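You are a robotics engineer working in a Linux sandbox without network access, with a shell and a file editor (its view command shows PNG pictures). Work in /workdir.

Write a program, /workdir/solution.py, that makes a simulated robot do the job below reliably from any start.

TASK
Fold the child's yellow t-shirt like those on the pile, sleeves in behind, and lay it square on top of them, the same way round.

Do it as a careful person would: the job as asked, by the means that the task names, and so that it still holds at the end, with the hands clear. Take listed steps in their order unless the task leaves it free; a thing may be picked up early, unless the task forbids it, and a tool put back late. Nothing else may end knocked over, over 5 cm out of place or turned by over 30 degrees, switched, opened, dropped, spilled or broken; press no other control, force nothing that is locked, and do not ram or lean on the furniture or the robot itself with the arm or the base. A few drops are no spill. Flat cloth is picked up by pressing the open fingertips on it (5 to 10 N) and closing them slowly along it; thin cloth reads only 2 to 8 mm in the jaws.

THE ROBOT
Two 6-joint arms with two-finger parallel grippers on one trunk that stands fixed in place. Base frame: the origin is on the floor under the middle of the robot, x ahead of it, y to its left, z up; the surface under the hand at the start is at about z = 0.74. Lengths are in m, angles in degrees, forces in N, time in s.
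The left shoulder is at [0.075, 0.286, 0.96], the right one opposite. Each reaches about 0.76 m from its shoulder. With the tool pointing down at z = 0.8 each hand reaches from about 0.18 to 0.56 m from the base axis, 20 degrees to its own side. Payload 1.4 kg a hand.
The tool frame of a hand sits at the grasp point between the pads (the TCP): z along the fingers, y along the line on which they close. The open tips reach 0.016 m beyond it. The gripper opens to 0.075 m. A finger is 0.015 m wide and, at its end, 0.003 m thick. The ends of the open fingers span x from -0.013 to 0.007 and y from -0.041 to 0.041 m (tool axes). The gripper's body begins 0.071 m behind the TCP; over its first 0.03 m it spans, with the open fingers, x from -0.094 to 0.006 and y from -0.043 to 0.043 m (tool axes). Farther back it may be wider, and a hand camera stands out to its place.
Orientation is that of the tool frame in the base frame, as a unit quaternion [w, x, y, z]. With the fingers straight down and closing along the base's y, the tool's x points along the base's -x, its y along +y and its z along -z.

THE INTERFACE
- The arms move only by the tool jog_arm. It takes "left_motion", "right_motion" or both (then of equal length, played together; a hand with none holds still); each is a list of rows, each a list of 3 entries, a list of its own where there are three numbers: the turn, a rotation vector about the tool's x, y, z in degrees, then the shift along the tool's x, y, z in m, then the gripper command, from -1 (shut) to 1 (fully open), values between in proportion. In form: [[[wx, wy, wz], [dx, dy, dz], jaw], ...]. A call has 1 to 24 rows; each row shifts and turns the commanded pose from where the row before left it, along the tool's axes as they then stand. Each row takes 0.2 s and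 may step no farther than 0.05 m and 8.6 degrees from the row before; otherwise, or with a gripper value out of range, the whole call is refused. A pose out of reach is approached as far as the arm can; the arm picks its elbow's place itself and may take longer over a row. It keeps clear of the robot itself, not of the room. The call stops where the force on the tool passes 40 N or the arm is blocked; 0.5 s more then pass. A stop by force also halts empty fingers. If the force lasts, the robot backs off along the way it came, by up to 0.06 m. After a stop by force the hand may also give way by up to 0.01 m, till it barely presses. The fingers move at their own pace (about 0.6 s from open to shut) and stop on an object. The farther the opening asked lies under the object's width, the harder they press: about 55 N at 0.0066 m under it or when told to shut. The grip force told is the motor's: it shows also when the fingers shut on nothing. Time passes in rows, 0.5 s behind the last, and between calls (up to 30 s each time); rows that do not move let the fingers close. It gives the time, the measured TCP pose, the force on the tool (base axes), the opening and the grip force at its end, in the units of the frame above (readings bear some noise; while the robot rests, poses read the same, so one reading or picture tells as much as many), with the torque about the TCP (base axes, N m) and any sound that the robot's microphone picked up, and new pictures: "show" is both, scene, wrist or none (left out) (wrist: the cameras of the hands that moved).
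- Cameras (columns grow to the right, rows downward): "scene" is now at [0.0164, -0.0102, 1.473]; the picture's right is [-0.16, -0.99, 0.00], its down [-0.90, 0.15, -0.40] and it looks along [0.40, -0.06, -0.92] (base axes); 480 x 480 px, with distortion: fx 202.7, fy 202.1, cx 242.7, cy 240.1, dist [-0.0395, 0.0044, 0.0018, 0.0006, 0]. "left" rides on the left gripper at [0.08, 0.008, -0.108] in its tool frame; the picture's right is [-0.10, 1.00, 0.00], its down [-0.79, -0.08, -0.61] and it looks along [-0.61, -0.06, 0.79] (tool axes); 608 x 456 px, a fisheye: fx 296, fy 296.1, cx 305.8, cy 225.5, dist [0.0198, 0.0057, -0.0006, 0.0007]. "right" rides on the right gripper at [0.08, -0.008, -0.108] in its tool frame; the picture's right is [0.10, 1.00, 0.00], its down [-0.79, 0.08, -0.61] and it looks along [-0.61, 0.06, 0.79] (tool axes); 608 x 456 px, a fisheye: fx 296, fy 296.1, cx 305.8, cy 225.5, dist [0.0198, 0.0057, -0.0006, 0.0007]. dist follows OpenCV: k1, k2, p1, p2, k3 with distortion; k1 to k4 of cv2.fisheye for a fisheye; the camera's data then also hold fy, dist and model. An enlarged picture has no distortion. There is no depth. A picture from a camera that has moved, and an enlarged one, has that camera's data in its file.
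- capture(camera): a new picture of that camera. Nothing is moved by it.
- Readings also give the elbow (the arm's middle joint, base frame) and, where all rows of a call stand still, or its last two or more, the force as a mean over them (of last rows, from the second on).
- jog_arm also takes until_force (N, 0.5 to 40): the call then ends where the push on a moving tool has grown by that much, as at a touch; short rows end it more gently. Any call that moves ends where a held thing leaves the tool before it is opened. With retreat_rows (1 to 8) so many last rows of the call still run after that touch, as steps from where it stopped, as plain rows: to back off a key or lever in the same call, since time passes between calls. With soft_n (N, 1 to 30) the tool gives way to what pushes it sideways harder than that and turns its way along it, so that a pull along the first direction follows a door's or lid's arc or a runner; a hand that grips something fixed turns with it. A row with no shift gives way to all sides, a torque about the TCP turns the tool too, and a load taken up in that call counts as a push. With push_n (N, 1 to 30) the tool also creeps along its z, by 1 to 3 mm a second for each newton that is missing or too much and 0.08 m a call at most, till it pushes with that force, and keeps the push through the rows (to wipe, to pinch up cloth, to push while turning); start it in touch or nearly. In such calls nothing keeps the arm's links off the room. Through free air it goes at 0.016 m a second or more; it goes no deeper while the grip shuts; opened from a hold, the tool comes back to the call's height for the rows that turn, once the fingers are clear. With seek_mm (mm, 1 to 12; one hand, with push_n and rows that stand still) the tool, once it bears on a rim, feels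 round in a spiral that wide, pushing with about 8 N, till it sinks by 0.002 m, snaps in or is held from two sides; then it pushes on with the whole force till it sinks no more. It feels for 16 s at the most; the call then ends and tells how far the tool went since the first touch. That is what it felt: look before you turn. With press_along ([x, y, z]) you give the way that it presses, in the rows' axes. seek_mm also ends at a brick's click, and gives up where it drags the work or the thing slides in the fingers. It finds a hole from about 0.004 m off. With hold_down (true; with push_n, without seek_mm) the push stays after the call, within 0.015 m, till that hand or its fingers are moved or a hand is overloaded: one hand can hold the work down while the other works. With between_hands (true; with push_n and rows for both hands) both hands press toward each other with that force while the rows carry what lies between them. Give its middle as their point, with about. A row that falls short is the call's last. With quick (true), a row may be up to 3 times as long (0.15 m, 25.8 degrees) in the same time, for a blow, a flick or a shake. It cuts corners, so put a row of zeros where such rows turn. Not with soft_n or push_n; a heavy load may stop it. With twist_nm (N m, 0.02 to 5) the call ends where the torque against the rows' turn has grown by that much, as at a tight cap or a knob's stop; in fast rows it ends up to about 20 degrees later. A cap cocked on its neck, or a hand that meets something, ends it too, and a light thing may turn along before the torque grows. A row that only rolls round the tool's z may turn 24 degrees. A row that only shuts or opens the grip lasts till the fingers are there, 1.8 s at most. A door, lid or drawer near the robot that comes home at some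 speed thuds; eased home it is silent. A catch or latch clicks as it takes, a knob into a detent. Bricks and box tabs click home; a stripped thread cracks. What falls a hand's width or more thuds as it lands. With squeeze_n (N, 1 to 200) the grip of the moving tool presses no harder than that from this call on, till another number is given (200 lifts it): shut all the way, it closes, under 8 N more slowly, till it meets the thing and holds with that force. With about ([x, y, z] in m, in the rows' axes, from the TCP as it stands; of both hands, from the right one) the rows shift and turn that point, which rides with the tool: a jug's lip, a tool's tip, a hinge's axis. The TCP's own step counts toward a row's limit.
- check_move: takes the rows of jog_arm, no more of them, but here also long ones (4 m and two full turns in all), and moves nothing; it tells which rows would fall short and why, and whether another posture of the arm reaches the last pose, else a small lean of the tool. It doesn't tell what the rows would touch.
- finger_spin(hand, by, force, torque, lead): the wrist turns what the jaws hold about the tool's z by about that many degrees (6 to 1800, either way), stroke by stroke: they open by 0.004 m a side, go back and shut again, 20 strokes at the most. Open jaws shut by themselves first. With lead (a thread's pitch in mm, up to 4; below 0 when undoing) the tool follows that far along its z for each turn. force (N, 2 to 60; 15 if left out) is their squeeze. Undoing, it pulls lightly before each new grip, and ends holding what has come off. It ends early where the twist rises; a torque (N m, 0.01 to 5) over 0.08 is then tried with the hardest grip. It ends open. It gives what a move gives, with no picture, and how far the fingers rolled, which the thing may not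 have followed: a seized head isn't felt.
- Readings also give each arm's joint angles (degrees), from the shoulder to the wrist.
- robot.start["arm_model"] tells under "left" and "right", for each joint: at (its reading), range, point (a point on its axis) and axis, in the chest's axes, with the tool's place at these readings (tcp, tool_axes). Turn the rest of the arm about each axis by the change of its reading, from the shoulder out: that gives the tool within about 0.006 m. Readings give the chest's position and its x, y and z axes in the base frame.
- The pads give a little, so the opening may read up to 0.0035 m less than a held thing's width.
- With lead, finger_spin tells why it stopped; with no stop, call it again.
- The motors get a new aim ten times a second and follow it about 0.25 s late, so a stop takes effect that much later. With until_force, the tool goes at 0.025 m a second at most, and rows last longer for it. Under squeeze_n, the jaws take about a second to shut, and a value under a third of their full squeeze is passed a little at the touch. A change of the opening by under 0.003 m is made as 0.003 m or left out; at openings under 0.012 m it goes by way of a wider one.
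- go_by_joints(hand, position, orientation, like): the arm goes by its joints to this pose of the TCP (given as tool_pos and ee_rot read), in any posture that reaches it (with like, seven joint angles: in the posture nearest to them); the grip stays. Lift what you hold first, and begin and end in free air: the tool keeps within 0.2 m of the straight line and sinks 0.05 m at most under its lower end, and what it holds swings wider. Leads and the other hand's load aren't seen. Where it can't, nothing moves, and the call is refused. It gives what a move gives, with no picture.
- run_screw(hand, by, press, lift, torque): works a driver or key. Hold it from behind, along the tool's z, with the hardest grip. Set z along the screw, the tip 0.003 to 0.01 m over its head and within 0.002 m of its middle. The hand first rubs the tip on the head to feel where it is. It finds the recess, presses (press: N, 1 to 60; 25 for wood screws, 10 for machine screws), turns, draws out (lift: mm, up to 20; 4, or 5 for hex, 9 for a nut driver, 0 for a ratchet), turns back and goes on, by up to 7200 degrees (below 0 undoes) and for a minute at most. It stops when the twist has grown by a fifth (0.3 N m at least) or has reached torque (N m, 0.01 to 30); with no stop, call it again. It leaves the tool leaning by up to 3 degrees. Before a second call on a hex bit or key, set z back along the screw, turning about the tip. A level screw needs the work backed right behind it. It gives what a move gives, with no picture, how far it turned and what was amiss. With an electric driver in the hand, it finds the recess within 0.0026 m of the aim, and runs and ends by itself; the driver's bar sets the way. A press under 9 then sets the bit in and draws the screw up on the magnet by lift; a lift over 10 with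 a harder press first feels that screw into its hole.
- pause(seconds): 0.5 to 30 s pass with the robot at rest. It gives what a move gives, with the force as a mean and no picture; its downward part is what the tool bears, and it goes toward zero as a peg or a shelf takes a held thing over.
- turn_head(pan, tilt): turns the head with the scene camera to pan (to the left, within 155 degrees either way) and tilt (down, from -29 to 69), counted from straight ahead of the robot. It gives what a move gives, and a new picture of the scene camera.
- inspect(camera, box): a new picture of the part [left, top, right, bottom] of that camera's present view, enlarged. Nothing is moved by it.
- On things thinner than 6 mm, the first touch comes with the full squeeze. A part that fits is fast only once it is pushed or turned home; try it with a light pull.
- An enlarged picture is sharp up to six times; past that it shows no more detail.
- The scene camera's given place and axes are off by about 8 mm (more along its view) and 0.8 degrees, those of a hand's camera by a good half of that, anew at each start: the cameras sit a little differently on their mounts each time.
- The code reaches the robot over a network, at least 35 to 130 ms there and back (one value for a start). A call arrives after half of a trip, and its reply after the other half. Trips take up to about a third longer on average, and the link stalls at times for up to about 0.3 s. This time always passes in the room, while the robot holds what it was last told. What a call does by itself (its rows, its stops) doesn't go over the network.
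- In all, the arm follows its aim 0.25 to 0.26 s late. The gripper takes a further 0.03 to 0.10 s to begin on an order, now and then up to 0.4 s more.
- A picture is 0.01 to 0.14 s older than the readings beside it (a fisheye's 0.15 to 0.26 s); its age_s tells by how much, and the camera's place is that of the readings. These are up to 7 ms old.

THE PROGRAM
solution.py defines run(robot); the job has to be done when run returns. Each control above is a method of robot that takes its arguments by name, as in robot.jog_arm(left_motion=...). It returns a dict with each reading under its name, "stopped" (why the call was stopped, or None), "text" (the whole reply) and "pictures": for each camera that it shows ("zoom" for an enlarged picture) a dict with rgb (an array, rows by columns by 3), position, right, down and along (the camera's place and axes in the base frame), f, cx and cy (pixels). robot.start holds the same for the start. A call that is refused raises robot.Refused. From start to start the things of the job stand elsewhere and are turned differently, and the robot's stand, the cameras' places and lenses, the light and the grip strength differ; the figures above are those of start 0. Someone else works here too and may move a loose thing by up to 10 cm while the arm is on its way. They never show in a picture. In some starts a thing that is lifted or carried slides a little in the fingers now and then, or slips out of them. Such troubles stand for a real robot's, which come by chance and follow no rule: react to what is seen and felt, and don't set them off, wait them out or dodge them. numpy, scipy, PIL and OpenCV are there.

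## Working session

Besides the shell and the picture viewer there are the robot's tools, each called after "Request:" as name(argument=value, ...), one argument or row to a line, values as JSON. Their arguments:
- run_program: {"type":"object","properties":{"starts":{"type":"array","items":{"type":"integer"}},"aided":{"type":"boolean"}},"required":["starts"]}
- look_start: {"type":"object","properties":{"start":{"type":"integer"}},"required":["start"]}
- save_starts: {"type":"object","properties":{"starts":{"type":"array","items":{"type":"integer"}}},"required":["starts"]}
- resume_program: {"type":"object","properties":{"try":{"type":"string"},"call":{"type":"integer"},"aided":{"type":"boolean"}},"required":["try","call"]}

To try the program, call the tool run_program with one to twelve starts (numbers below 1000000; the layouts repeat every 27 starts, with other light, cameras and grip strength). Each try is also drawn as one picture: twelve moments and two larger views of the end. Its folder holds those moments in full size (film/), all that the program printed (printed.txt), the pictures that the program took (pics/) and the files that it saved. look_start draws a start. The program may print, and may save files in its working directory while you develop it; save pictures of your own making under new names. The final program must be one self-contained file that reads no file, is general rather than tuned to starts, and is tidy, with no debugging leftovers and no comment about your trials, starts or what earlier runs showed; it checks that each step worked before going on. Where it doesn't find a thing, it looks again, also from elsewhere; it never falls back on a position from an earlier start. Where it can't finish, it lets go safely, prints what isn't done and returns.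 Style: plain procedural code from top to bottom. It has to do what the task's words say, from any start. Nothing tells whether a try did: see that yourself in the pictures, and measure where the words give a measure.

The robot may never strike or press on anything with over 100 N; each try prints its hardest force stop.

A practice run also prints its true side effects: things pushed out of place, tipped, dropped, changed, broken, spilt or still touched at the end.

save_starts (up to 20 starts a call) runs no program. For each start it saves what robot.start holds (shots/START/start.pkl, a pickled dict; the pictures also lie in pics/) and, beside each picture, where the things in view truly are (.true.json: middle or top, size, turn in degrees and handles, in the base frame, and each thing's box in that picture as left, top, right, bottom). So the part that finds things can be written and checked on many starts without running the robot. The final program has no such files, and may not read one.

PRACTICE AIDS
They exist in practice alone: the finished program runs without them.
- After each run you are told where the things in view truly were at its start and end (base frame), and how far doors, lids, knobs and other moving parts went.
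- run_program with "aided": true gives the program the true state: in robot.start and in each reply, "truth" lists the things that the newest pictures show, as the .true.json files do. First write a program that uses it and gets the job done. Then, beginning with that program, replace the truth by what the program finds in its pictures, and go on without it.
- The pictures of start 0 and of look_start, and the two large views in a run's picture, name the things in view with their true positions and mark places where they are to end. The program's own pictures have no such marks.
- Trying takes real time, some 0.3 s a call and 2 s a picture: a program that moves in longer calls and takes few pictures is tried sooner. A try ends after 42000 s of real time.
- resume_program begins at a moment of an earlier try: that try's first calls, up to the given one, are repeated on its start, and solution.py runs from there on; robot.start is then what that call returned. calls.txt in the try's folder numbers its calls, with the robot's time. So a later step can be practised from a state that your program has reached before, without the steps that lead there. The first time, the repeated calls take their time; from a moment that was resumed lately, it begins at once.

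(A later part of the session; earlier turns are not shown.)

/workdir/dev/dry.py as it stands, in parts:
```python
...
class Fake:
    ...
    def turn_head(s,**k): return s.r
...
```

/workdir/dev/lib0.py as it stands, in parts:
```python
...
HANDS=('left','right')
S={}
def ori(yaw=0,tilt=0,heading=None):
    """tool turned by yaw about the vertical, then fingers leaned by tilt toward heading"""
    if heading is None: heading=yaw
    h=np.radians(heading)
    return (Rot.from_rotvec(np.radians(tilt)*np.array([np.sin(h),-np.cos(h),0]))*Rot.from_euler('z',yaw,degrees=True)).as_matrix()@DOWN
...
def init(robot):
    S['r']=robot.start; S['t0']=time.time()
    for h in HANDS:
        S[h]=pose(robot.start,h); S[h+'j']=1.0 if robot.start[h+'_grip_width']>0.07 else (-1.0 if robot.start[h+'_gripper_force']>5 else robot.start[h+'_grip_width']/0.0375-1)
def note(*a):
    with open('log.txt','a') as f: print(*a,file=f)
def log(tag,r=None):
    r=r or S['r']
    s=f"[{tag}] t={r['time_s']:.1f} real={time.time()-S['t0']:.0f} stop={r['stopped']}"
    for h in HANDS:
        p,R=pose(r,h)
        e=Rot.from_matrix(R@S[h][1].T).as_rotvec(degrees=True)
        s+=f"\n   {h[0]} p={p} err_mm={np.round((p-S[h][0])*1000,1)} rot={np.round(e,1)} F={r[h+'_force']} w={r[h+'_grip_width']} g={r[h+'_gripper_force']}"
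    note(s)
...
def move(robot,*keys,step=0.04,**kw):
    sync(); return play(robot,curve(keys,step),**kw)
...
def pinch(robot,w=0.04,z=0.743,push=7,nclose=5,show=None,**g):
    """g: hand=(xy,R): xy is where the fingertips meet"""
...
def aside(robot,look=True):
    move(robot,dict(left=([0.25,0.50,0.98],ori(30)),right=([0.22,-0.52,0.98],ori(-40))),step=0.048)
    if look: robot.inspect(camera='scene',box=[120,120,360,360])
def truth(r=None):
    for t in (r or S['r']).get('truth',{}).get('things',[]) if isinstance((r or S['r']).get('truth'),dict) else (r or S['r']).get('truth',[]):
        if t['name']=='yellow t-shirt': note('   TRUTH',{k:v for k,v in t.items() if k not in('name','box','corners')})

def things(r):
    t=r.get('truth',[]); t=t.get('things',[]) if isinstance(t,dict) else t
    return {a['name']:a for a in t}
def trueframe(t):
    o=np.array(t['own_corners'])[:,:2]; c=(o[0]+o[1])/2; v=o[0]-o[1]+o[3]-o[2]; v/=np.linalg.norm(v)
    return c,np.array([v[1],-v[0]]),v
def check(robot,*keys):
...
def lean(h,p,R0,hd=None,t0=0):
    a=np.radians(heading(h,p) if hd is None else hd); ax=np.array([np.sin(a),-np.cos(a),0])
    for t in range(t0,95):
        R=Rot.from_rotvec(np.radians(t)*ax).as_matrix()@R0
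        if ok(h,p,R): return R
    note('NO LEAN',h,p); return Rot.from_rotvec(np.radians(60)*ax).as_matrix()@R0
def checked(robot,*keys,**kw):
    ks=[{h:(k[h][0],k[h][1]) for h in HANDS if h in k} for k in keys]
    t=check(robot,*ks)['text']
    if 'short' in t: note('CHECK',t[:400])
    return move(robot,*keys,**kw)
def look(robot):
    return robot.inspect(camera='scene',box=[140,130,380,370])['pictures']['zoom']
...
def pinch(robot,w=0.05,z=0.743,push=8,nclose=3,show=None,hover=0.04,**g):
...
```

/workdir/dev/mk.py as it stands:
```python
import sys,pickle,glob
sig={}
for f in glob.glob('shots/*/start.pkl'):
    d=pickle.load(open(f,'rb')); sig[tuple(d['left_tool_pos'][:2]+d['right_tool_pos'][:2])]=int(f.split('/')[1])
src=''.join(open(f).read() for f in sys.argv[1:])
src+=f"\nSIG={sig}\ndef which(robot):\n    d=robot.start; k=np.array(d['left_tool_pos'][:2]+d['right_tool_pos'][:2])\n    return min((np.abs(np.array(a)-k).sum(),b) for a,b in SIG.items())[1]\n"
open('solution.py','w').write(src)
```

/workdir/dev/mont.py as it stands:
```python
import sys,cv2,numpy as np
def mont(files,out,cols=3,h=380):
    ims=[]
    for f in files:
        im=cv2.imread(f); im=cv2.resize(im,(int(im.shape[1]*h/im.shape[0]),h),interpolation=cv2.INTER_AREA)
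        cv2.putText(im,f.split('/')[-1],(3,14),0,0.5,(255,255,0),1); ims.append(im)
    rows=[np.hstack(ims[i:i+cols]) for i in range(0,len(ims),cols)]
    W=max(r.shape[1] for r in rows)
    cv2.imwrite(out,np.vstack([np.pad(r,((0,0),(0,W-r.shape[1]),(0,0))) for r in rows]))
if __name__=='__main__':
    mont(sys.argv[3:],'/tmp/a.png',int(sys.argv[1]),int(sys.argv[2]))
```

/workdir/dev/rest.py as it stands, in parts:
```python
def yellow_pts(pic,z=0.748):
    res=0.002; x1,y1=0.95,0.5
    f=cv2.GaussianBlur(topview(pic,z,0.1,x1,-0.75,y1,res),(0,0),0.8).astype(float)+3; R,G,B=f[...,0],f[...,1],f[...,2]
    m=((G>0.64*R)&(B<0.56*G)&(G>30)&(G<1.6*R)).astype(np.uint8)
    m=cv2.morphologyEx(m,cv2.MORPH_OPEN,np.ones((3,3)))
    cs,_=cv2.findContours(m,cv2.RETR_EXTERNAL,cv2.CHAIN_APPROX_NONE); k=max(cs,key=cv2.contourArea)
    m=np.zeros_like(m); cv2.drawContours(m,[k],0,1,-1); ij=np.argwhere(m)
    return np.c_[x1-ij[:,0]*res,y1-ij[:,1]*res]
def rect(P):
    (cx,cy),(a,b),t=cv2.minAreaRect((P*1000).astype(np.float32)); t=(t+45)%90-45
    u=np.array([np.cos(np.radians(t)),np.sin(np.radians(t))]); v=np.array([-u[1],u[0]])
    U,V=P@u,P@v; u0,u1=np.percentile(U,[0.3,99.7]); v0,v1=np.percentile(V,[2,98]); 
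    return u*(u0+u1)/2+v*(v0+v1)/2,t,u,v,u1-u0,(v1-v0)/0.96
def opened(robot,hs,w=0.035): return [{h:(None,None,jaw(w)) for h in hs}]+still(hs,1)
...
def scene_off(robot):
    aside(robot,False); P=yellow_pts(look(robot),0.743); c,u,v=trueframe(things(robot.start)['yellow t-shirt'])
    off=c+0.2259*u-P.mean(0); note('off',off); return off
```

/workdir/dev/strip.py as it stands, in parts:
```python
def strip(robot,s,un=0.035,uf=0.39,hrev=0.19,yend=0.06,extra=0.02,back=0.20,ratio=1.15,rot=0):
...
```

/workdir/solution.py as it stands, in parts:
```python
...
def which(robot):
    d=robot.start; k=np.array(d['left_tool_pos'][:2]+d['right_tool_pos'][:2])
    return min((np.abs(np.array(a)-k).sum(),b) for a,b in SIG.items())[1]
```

View /tmp/a.png

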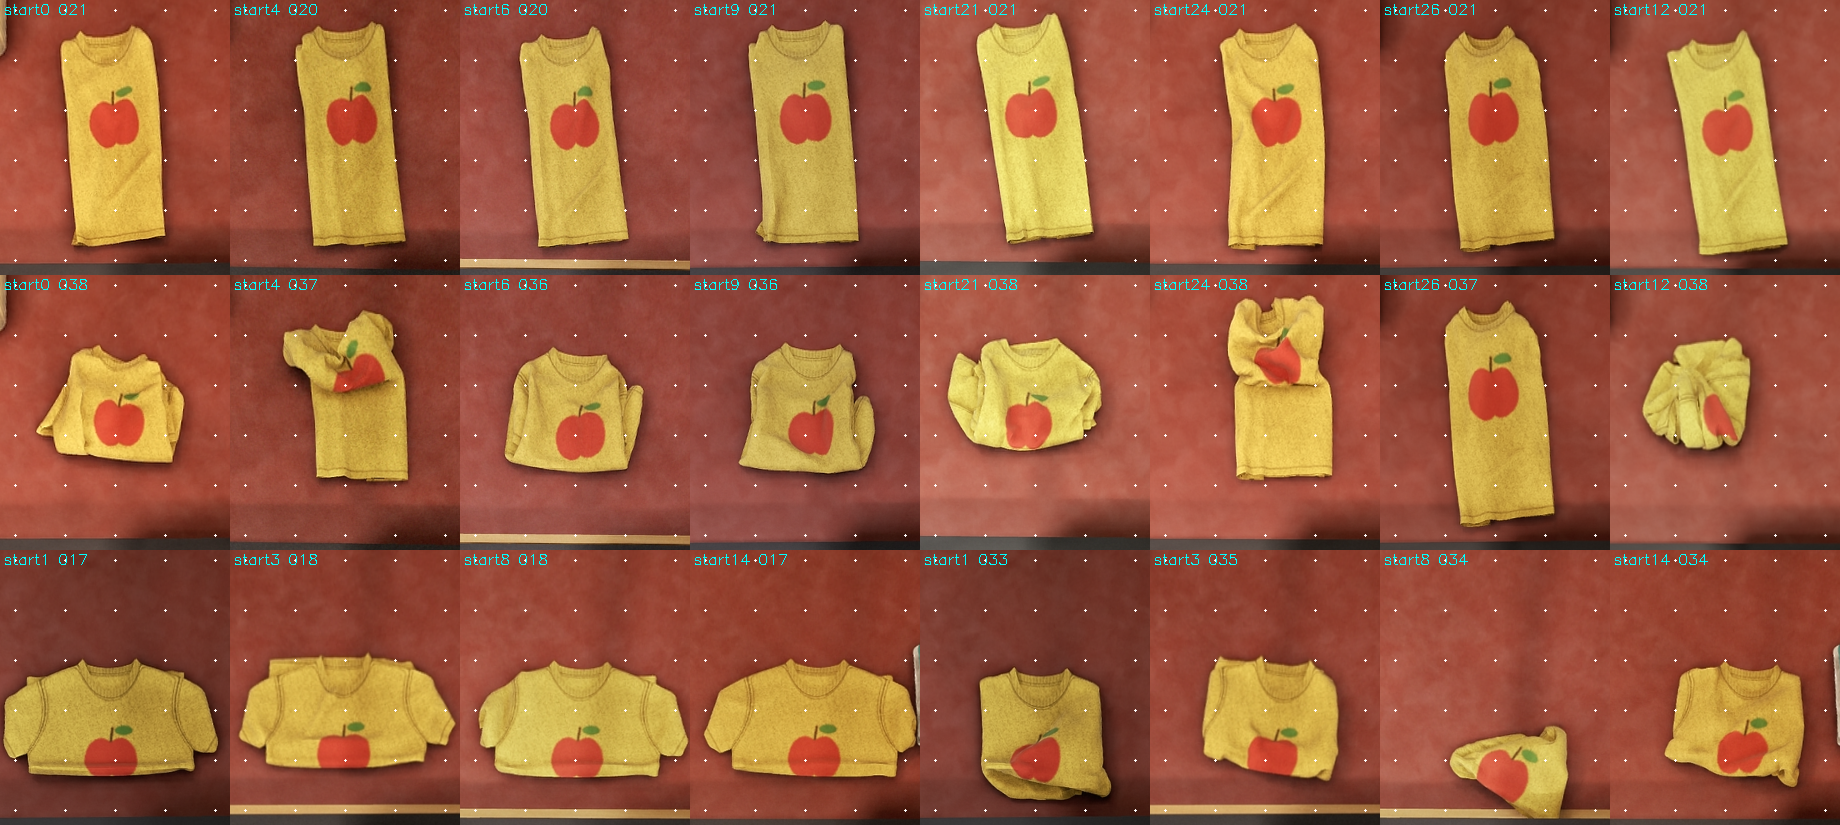

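```bash
cd /workdir/runs; ls 012_start3/pics | grep png | tr '\n' ' '; ls 012_start1/pics | grep png | tr '\n' ' '; python3 ../dev/mont.py 4 340 $(ls 012_start3/pics/0[23]*_{left,right}.png | sort) $(ls 012_start1/pics/0[23]*_{left,right}.png | sort)
```

```text
000_left.png 000_right.png 000_scene.png 001_scene.png 003_zoom.png 009_left.png 009_right.png 012_left.png 012_right.png 012_scene.png 014_left.png 014_right.png 014_scene.png 018_zoom.png 024_left.png 024_right.png 027_left.png 027_right.png 027_scene.png 029_left.png 029_right.png 029_scene.png 031_left.png 031_right.png 031_scene.png 035_zoom.png 000_left.png 000_right.png 000_scene.png 001_scene.png 003_zoom.png 009_left.png 009_right.png 011_left.png 011_right.png 011_scene.png 013_left.png 013_right.png 013_scene.png 017_zoom.png 023_left.png 023_right.png 025_left.png 025_right.png 025_scene.png 027_left.png 027_right.png 027_scene.png 029_left.png 029_right.png 029_scene.png 033_zoom.png 
```

View /tmp/a.png

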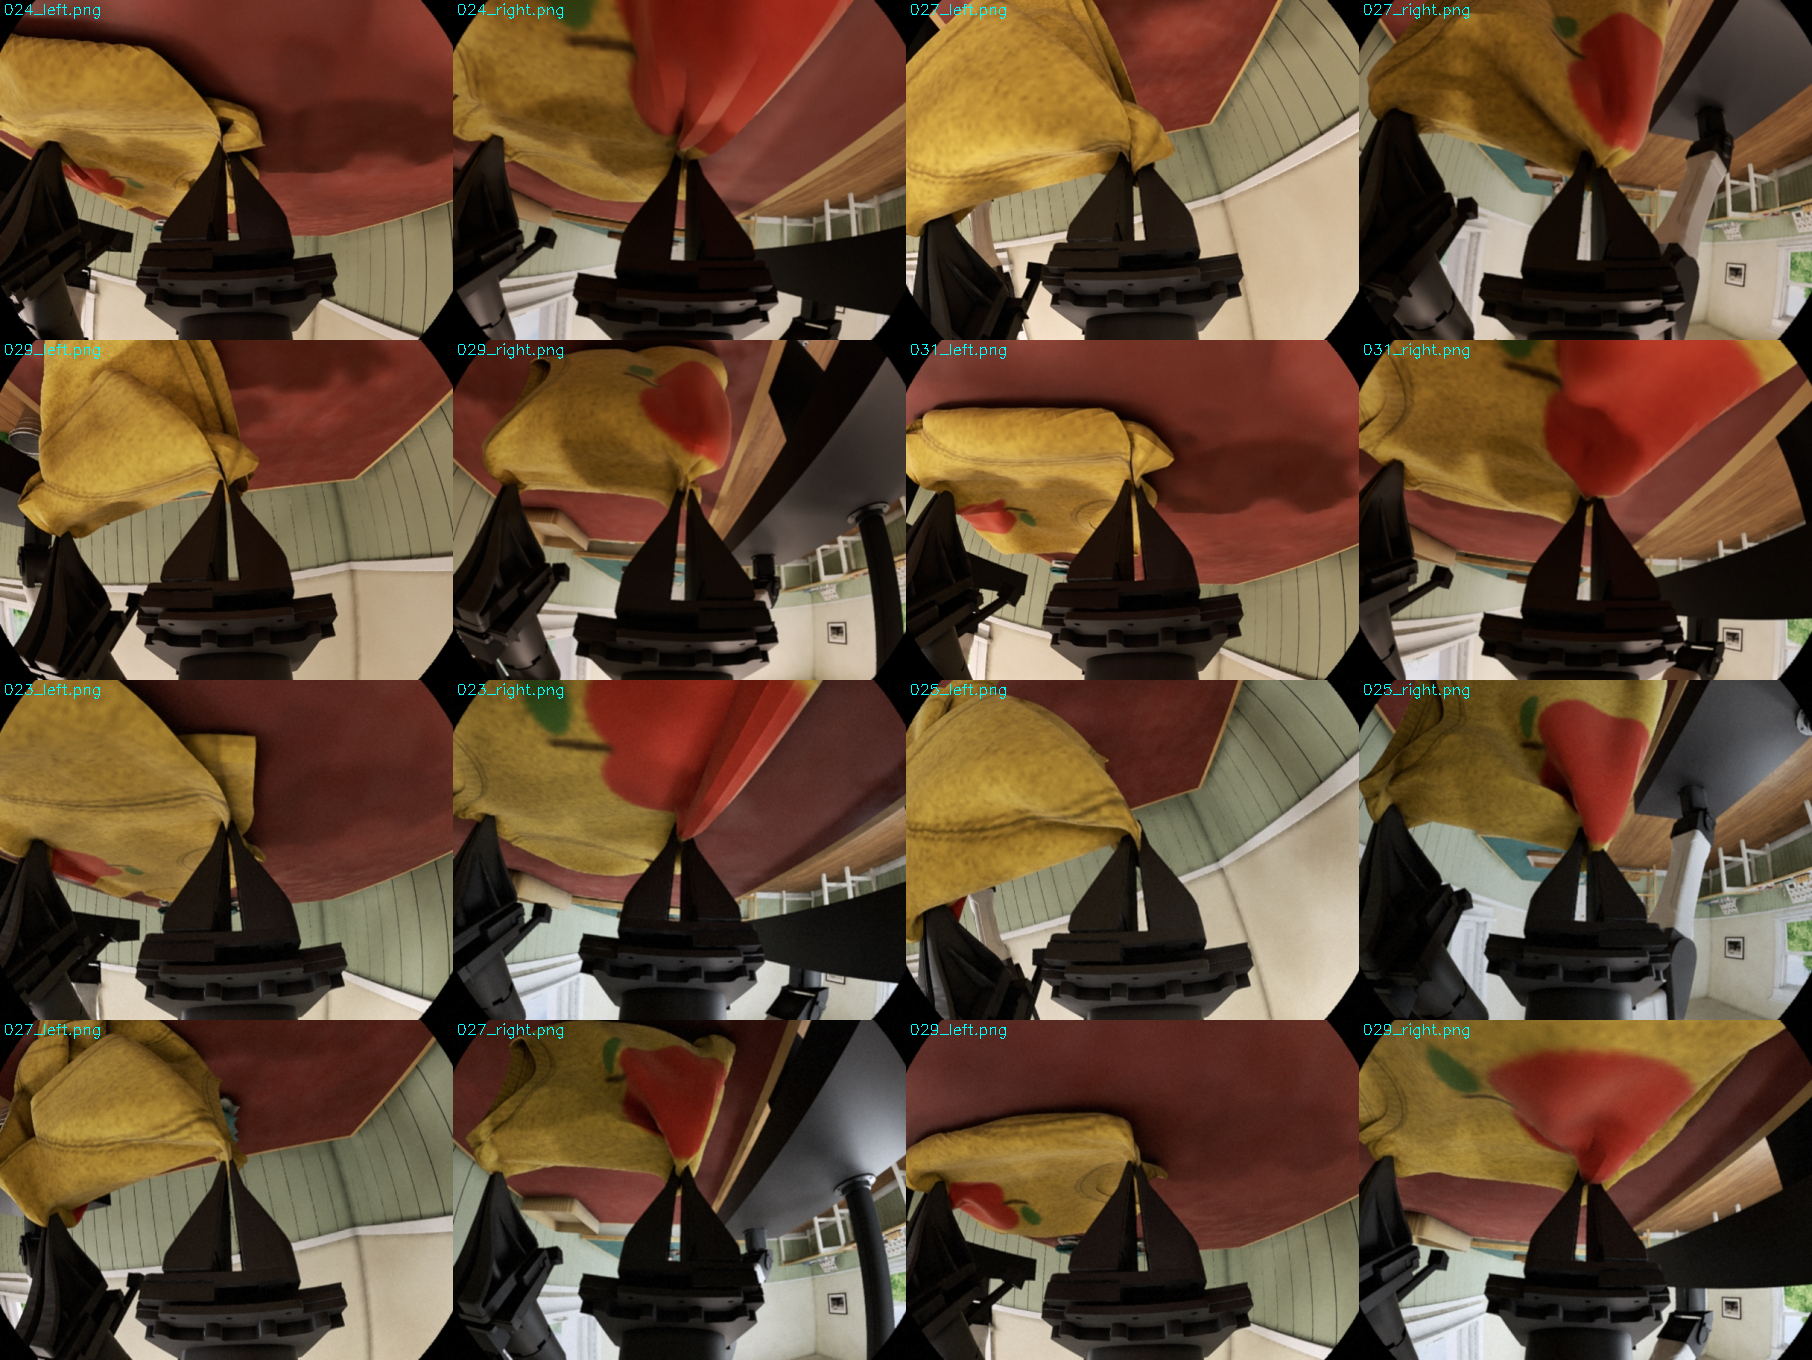

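```bash
cd /workdir/runs; python3 ../dev/mont.py 4 340 $(ls 012_start6/pics/0[23]*_{left,right}.png | sort) $(ls 012_start9/pics/0[23]*_{left,right}.png | sort)
```

```text
(no output)
```

View /tmp/a.png

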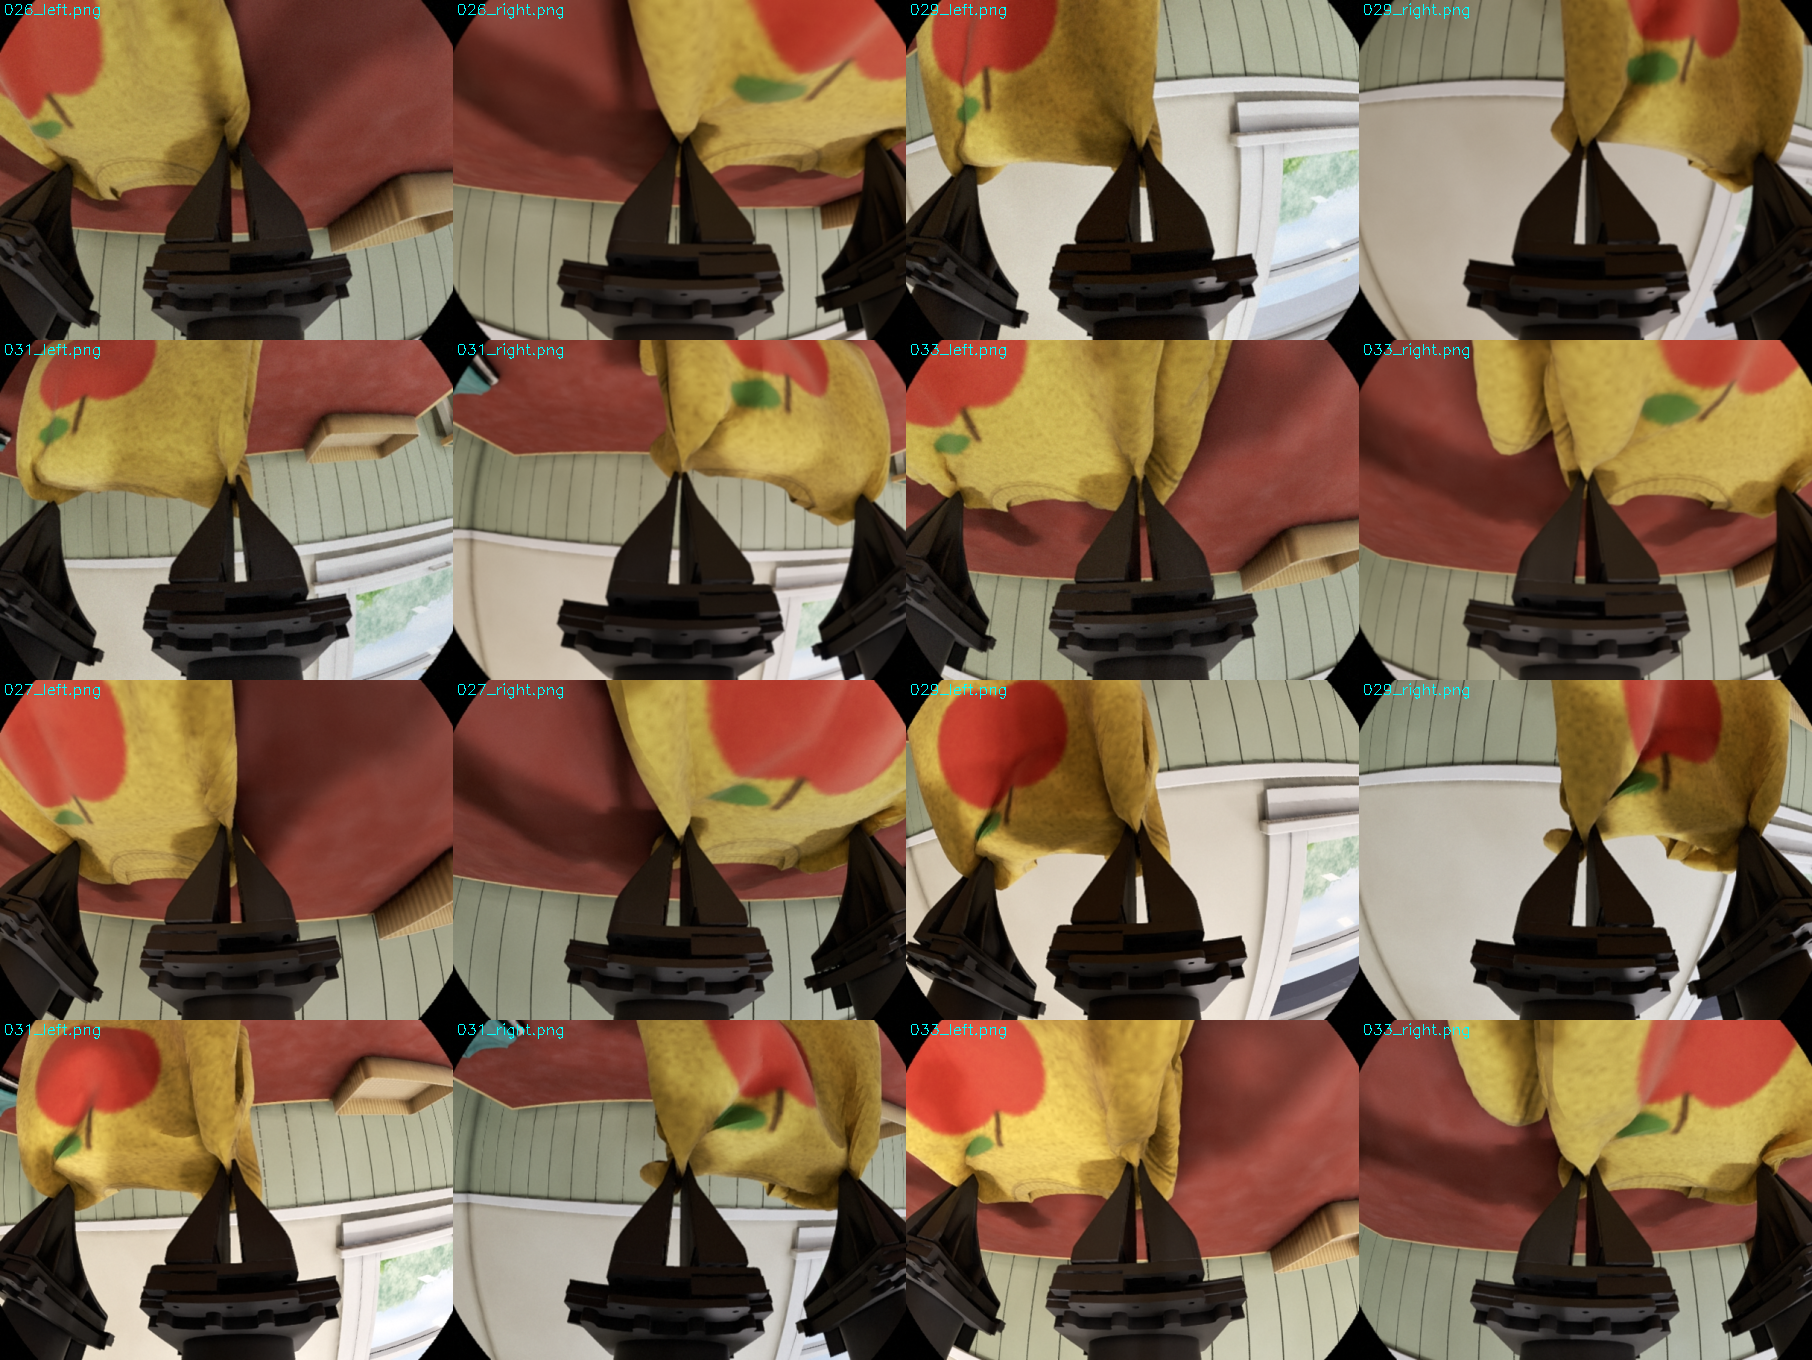

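```bash
cd /workdir; cat > dev/e9.py <<'E'
def uv(a): a=np.radians(a); return np.array([np.cos(a),np.sin(a)]),np.array([-np.sin(a),np.cos(a)])
def edges(P,m,u,v,half=0.012):
    Q=P[np.abs((P-m)@u)<half]; V=(Q-m)@v; return np.percentile(V,[99,1])
def shoulders(robot,off,inside=0.006,du=0.05,w=0.05,xn=0.34,yc=0.0,H=0.315,hrev=0.19,speed=0.03,wide=0.003):
    P=yellow_pts(look(robot))+off; c,t,u,v,L,W=rect(P); m=c+u*(L/2-du); a,b=edges(P,m-0.015*u,u,v); note('strip',c,t,L,W,a,b)
    A,B=m+(a-inside)*v,m+(b+inside)*v
    RL=lean('left',[*A,0.76],ori(t),t,15); RR=lean('right',[*B,0.76],ori(t),t,15)
    move(robot,dict(left=([*(A+0.05*v-0.05*u),0.87],RL),right=([*(B-0.05*v-0.05*u),0.87],RR)),step=0.048)
    pinch(robot,w=w,z=0.745,left=(A,RL),right=(B,RR),show='wrist')
    g=np.linalg.norm(np.subtract(S['r']['left_tool_pos'],S['r']['right_tool_pos']))/2+wide
    Lg=0.452-du; m=(A+B)/2
    def k(x,y,h,an=0,t0=20,toe=22):
        n=uv(an)[1]; p=np.array([x,y]); A,B=[*(p+g*n),0.742+h],[*(p-g*n),0.742+h]
        return dict(left=(A,lean('left',A,ori(an-toe),an-toe,t0)),right=(B,lean('right',B,ori(an+toe),an+toe,t0)))
    xi=xn+(H-hrev)+0.01
    checked(robot,k(m[0]-0.02,m[1],0.10,t,35,10),k(m[0]-0.04,m[1]*0.5+yc*0.5,0.22,t*0.5,45),k(xi+0.08,yc,H-0.01,0,55),k(xi+0.01,yc,H,0,55),step=0.035,show='both'); log('up'); truth()
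    checked(robot,*[k(xn-0.025+1.15*(h-hrev),yc,h,0,int(40+15*(h-hrev)/(H-hrev))) for h in np.linspace(H,hrev,4)[1:]],step=speed,show='both'); log('reverse'); truth()
    xe=xn+0.229-du
    checked(robot,*[k(xn-0.025+(xe-xn+0.015)*s,yc,hrev+(0.05-hrev)*s,0,int(40-20*s),22-20*s) for s in (0.33,0.67,1)],k(xe,yc,0.036,toe=0),step=speed,show='both'); log('laid'); truth()
    g0=g; e=[]
    g=g0+0.025; e.append(k(xe,yc,0.04,toe=0)); g=g0+0.04; e.append(k(xe,yc,0.12,toe=0))
    move(robot,*opened(robot,HANDS,0.03),*e); aside(robot,False)
def firsthalf(robot,uf=0.22,vv=0.125,xf=0.28,yc=-0.04,ang=20):
    c,u,v=trueframe(things(robot.start)['yellow t-shirt']); t=np.degrees(np.arctan2(u[1],u[0])); m=c+uf*u
    def O(a): return (ori(a-90,20),ori(a+90,20))
    RL,RR=O(t)
    move(robot,dict(left=([*(m+0.18*v),0.87],RL),right=([*(m-0.18*v),0.87],RR)),step=0.048)
    pinch(robot,w=0.05,left=(m+vv*v,RL),right=(m-vv*v,RR))
    g=np.linalg.norm(np.subtract(S['r']['left_tool_pos'],S['r']['right_tool_pos']))/2+0.003
    def k(p,h,a):
        n=uv(a)[1]; A,B=[*(p+g*n),0.742+h],[*(p-g*n),0.742+h]
        return dict(left=(A,lean('left',A,O(a)[0],a)),right=(B,lean('right',B,O(a)[1],a)))
    d=uv(ang)[0]; e=np.array([xf,yc])
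    checked(robot,k(m,0.10,t),k(m+0.02*u,0.2,t),k(e+0.26*d,0.265,ang),*[k(e+d*x,h,ang) for x,h in [(0.22,0.22),(0.15,0.155),(0.08,0.09),(0.02,0.04),(0,0.028)]],step=0.033); log('laid')
    move(robot,*opened(robot,HANDS),k(e-0.025*d,0.04,ang),k(e-0.03*d,0.11,ang))
    aside(robot,False)
def halfframe(P,ang):
    best=None
    for a in np.arange(ang-12,ang+12,0.5):
        u,v=uv(a); U=P@u; s=(U<np.percentile(U,0.5)+0.006).sum()
        if best is None or s>best[0]: best=(s,a)
    a=best[1]; u,v=uv(a); U,V=P@u,P@v; u0=np.percentile(U,0.5)
    return u*u0+v*np.mean(np.percentile(V[U<u0+0.025],[1,99])),a
def sides(robot,off,ni=0.018,fi=0.015,w=0.05,hrev=0.18,back=0.20,ratio=1.15,extra=0.02,vv=0.088,ang=20,tl=15):
    P=yellow_pts(look(robot))+off; o,a=halfframe(P,ang); u,v=uv(a)
    U=((P-o)@u)[np.abs((P-o)@v-vv)<0.008]; pn=o+u*(U.min()+ni)+v*vv; pf=o+u*(U.max()-fi)+v*vv; note('sides',o,a,pn,pf)
    RN=lean('right',[*pn,0.76],ori(a),a); RF=lean('left',[*pf,0.76],ori(a),a)
    move(robot,dict(left=([*(pf+[0,0.08]),0.86],RF),right=([*(pn-[0,0.08]),0.86],RN)),step=0.048)
    pinch(robot,w=w,z=0.745,left=(pf,RF),right=(pn,RN),show='wrist')
    A=np.array(S['r']['right_tool_pos'])[:2]; B=np.array(S['r']['left_tool_pos'])[:2]; L=np.linalg.norm(B-A)+0.002
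    A0=A; A=A+0.04*v+0.02*u
    def k(y,h):
        p=np.array([*(A+y*v),0.742+h]); q=p+[*(L*u),0]; t0=int(min(1,h/0.15)*tl)
        return dict(right=(p,lean('right',p,ori(a),None,t0)),left=(q,lean('left',q,ori(a),None,t0)))
    checked(robot,k(-0.08,0.09),k(-0.09,0.19),k(-0.04,0.28),k(-back+ratio*(0.37-hrev),0.37),step=0.035,show='both'); log('up'); truth()
    checked(robot,*[k(-back+ratio*(h-hrev),h) for h in np.linspace(0.37,hrev,4)[1:]],step=0.03,show='both'); log('reverse'); truth()
    checked(robot,*[k(-back+(back-extra)*(hrev-h)/(hrev-0.04),h) for h in np.linspace(hrev,0.04,4)[1:]],k(0,0.035),step=0.03,show='both'); log('laid'); truth()
    move(robot,*opened(robot,HANDS,0.03),k(0.02,0.05),k(0.04,0.11))
    aside(robot,False)
def run(robot):
    init(robot); n=which(robot)
    robot.turn_head(pan=0,tilt=60); off=scene_off(robot)
    D={1:{},3:dict(w=0.065),8:dict(ni=0.01,fi=0.01),14:dict(ni=0.028,fi=0.028,w=0.06),5:dict(hrev=0.165,back=0.185,w=0.075),12:dict(hrev=0.165,back=0.20,fi=0.022)}
    B={0:{},4:dict(H=0.345),6:dict(H=0.28),9:dict(H=0.33,inside=0.0),21:dict(H=0.30,inside=0.012,wide=0.008),24:dict(H=0.36,wide=0.008)}
    if n in D:
        firsthalf(robot); sides(robot,off,**D[n])
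    else:
        strip(robot,s=1,rot=8,yend=0.06,back=0.205); shoulders(robot,off,**B[n])
    r=look(robot); truth(r)
    note('real',time.time()-S['t0'],S['r']['time_s'])
E
python3 dev/mk.py dev/lib0.py dev/strip.py dev/rest.py dev/e9.py; python3 dev/dry.py 4 9 1 2>&1 | cut -c1-200 | head -20; cp solution.py /tmp/full.py
cat > dev/p1.py <<'E'
def run(robot):
    init(robot)
    for ang in (0,20,35):
      for xf in (0.28,0.32):
        u,v=uv(ang); A=np.array([xf,-0.04])+0.018*u+0.088*v+0.04*v+0.02*u
        for tl in (0,15,30):
            def k(y,h):
                p=np.array([*(A+y*v),0.742+h]); q=p+[*(0.175*u),0]; t0=int(min(1,h/0.15)*tl)
                return dict(right=(p,lean('right',p,ori(ang),None,t0)),left=(q,lean('left',q,ori(ang),None,t0)))
            t=check(robot,k(0,0.15),k(-0.04,0.02),k(-0.08,0.09),k(-0.09,0.19),k(-0.04,0.28),k(0.02,0.37),k(-0.1,0.27),k(-0.2,0.18),k(-0.1,0.1),k(0,0.035))['text']
            note(ang,xf,tl,t[:260])
E
python3 dev/mk.py dev/lib0.py dev/strip.py dev/rest.py dev/e9.py dev/p1.py
```

```text
4 time 43.6 []
9 time 43.8 []
1 time 43.8 []
```

Request:
run_program(
  starts=[1],
  aided=true,
)

```text
start 1: the program ran to its end; ended at 1 s after 18 calls; force stops 0; side effects: none; picture: runs/013_start1/film.png
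truly, at the start (base frame, m): yellow t-shirt middle [0.452, 0.035, 0.742], its own corners (two of the hem, then the upper outer ends) [[0.225, 0.208, 0.742], [0.216, -0.125, 0.742], [0.559, -0.22, 0.743], [0.574, 0.284, 0.743]], the middle of its top edge [0.655, 0.029, 0.742], 100% lying open; folded teal t-shirt middle [0.369, -0.398, 0.771], turned -93.0 degrees; folded white t-shirt middle [0.379, -0.398, 0.75], turned -96.0 degrees
truly, at the end (base frame, m): yellow t-shirt middle [0.452, 0.035, 0.742], its own corners (two of the hem, then the upper outer ends) [[0.225, 0.208, 0.742], [0.216, -0.125, 0.742], [0.559, -0.22, 0.743], [0.574, 0.284, 0.743]], the middle of its top edge [0.655, 0.029, 0.742], 100% lying open; folded teal t-shirt middle [0.369, -0.398, 0.771], turned -93.0 degrees; folded white t-shirt middle [0.379, -0.398, 0.75], turned -96.0 degrees
```

```bash
cd /workdir; cut -c1-200 runs/013_start1/log.txt
```

```text
0 0.28 0 left hand would fall short: row 1, 2, 4, 5, 7, 8, 9, 10 (row 1: the arm would meet the other arm; short by 0.103 m and 2.0 degrees; another posture of the arm reaches the last pose)
right hand would fall short: row 1, 2, 4, 5, 9, 10 (row 1: the arm would meet 
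0 0.28 15 every row is in reach
0 0.28 30 every row is in reach
0 0.32 0 left hand would fall short: row 1, 2, 3, 4, 7, 8, 9 (row 1: the arm would meet the other arm; short by 0.031 m and 2.0 degrees; another posture of the arm reaches the last pose)
right hand would fall short: row 1, 2, 3, 4, 9, 10 (row 1: the arm would meet the 
0 0.32 15 left hand would fall short: row 7, 8 (row 7: the arm would meet the other arm; short by 0.014 m and 1.0 degrees; another posture of the arm reaches the last pose)
right hand would fall short: row 5 (row 5: the arm would meet the other arm; short by 0.039 m and
0 0.32 30 every row is in reach
20 0.28 0 left hand would fall short: row 3, 4 (row 3: the arm would meet the other arm; short by 0.032 m and 0.0 degrees; another posture of the arm reaches the last pose)
right hand would fall short: row 1, 2, 9, 10 (row 1: the arm would meet the other arm; short by 0
20 0.28 15 every row is in reach
20 0.28 30 every row is in reach
20 0.32 0 right hand would fall short: row 1, 2 (row 1: the arm would meet the other arm; short by 0.043 m and 5.0 degrees; no clear posture reaches the last pose from here; it does with the tool turn
20 0.32 15 every row is in reach
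20 0.32 30 every row is in reach
35 0.28 0 left hand would fall short: row 3, 4 (row 3: the arm would meet the other arm; short by 0.045 m and 0.0 degrees; another posture of the arm reaches the last pose)
right hand would fall short: row 1, 2, 9, 10 (row 1: the arm would meet the other arm; short by 0
35 0.28 15 every row is in reach
35 0.28 30 every row is in reach
35 0.32 0 left hand would fall short: row 1, 2, 3, 4 (row 1: the arm would meet the other arm; short by 0.03 m and 6.0 degrees; another posture of the arm reaches the last pose)
right hand would fall short: row 1, 2, 9, 10 (row 1: the arm would meet the other arm; short
35 0.32 15 every row is in reach
35 0.32 30 every row is in reach
```

```bash
cd /workdir; cat > dev/p1.py <<'E'
def run(robot):
    init(robot)
    for ang,xf,yc in ((0,0.30,-0.04),(20,0.31,-0.04),(20,0.31,-0.12),(20,0.35,-0.12),(35,0.34,-0.12)):
        u,v=uv(ang); A=np.array([xf,yc])+0.018*u+0.088*v; out=[]
        for toeL,tL,toeR,tR in ((0,0,0,0),(0,10,0,10),(0,20,0,20),(15,15,15,10),(15,25,15,15),(25,15,25,10),(25,25,25,15),(30,20,0,0),(45,20,0,0),(0,0,30,15),(45,20,45,15)):
            def k(h):
                p=np.array([*A,0.742+h]); q=p+[*(0.18*u),0]
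                return dict(right=(p,ori(ang+toeR,tR)),left=(q,ori(ang-toeL,tL)))
            t=check(robot,k(0.02))['text']
            out.append('ok' if 'every' in t else '/'.join(l[0]+('A' if 'other arm' in l else 'B')+l.split('short by ')[1][2:5] for l in t.split('\n') if 'short by' in l))
        note(ang,xf,yc,out)
E
python3 dev/mk.py dev/lib0.py dev/strip.py dev/rest.py dev/e9.py dev/p1.py
```

```text
(no output)
```

Request:
run_program(
  starts=[1],
  aided=true,
)

```text
start 1: the program ran to its end; ended at 3 s after 55 calls; force stops 0; side effects: none; picture: runs/014_start1/film.png
truly, at the start (base frame, m): yellow t-shirt middle [0.452, 0.035, 0.742], its own corners (two of the hem, then the upper outer ends) [[0.225, 0.208, 0.742], [0.216, -0.125, 0.742], [0.559, -0.22, 0.743], [0.574, 0.284, 0.743]], the middle of its top edge [0.655, 0.029, 0.742], 100% lying open; folded teal t-shirt middle [0.369, -0.398, 0.771], turned -93.0 degrees; folded white t-shirt middle [0.379, -0.398, 0.75], turned -96.0 degrees
truly, at the end (base frame, m): yellow t-shirt middle [0.452, 0.035, 0.742], its own corners (two of the hem, then the upper outer ends) [[0.225, 0.208, 0.742], [0.216, -0.125, 0.742], [0.559, -0.22, 0.743], [0.574, 0.284, 0.743]], the middle of its top edge [0.655, 0.029, 0.742], 100% lying open; folded teal t-shirt middle [0.369, -0.398, 0.771], turned -93.0 degrees; folded white t-shirt middle [0.379, -0.398, 0.75], turned -96.0 degrees
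```

```bash
cd /workdir; cut -c1-250 runs/014_start1/log.txt
```

```text
0 0.3 -0.04 ['lB013/rA089', 'rA076', 'ok', 'ok', 'ok', 'ok', 'lA057', 'lA152/rA1 m', 'lA125/rA099', 'lB017/rA072', 'ok']
20 0.31 -0.04 ['rA059', 'ok', 'ok', 'ok', 'ok', 'ok', 'ok', 'lA074/rA055', 'lA065/rA047', 'ok', 'ok']
20 0.31 -0.12 ['rA049', 'ok', 'ok', 'ok', 'ok', 'ok', 'ok', 'lA092/rA044', 'lA081/rA037', 'ok', 'ok']
20 0.35 -0.12 ['lB024/rA046', 'ok', 'ok', 'ok', 'ok', 'ok', 'ok', 'lA1 m/rA043', 'lA081/rA043', 'lB024', 'ok']
35 0.34 -0.12 ['lA054/rA019', 'ok', 'ok', 'ok', 'ok', 'ok', 'ok', 'lA056', 'lA039/rA009', 'ok', 'ok']
```

```bash
cd /workdir; python3 - <<'E'
s=open('dev/e9.py').read()
s=s.replace("RN=lean('right',[*pn,0.76],ori(a),a); RF=lean('left',[*pf,0.76],ori(a),a)","RN=ori(a+5,14); RF=lean('left',[*pf,0.76],ori(a-5),a-5,18)")
s=s.replace("xf=0.28,yc=-0.04","xf=0.31,yc=-0.07")
s=s.replace("t0=int(min(1,h/0.15)*tl)","t0=int(min(1,h/0.15)*tl)").replace("return dict(right=(p,lean('right',p,ori(a),None,t0)),left=(q,lean('left',q,ori(a),None,t0)))","return dict(right=(p,lean('right',p,RN,None,t0)),left=(q,lean('left',q,RF,None,t0)))").replace("ang=20,tl=15","ang=20,tl=12")
open('dev/e9.py','w').write(s)
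E
python3 dev/mk.py dev/lib0.py dev/strip.py dev/rest.py dev/e9.py; python3 dev/dry.py 1 2>&1 | cut -c1-200 | head
```

```text
1 time 43.8 []
```

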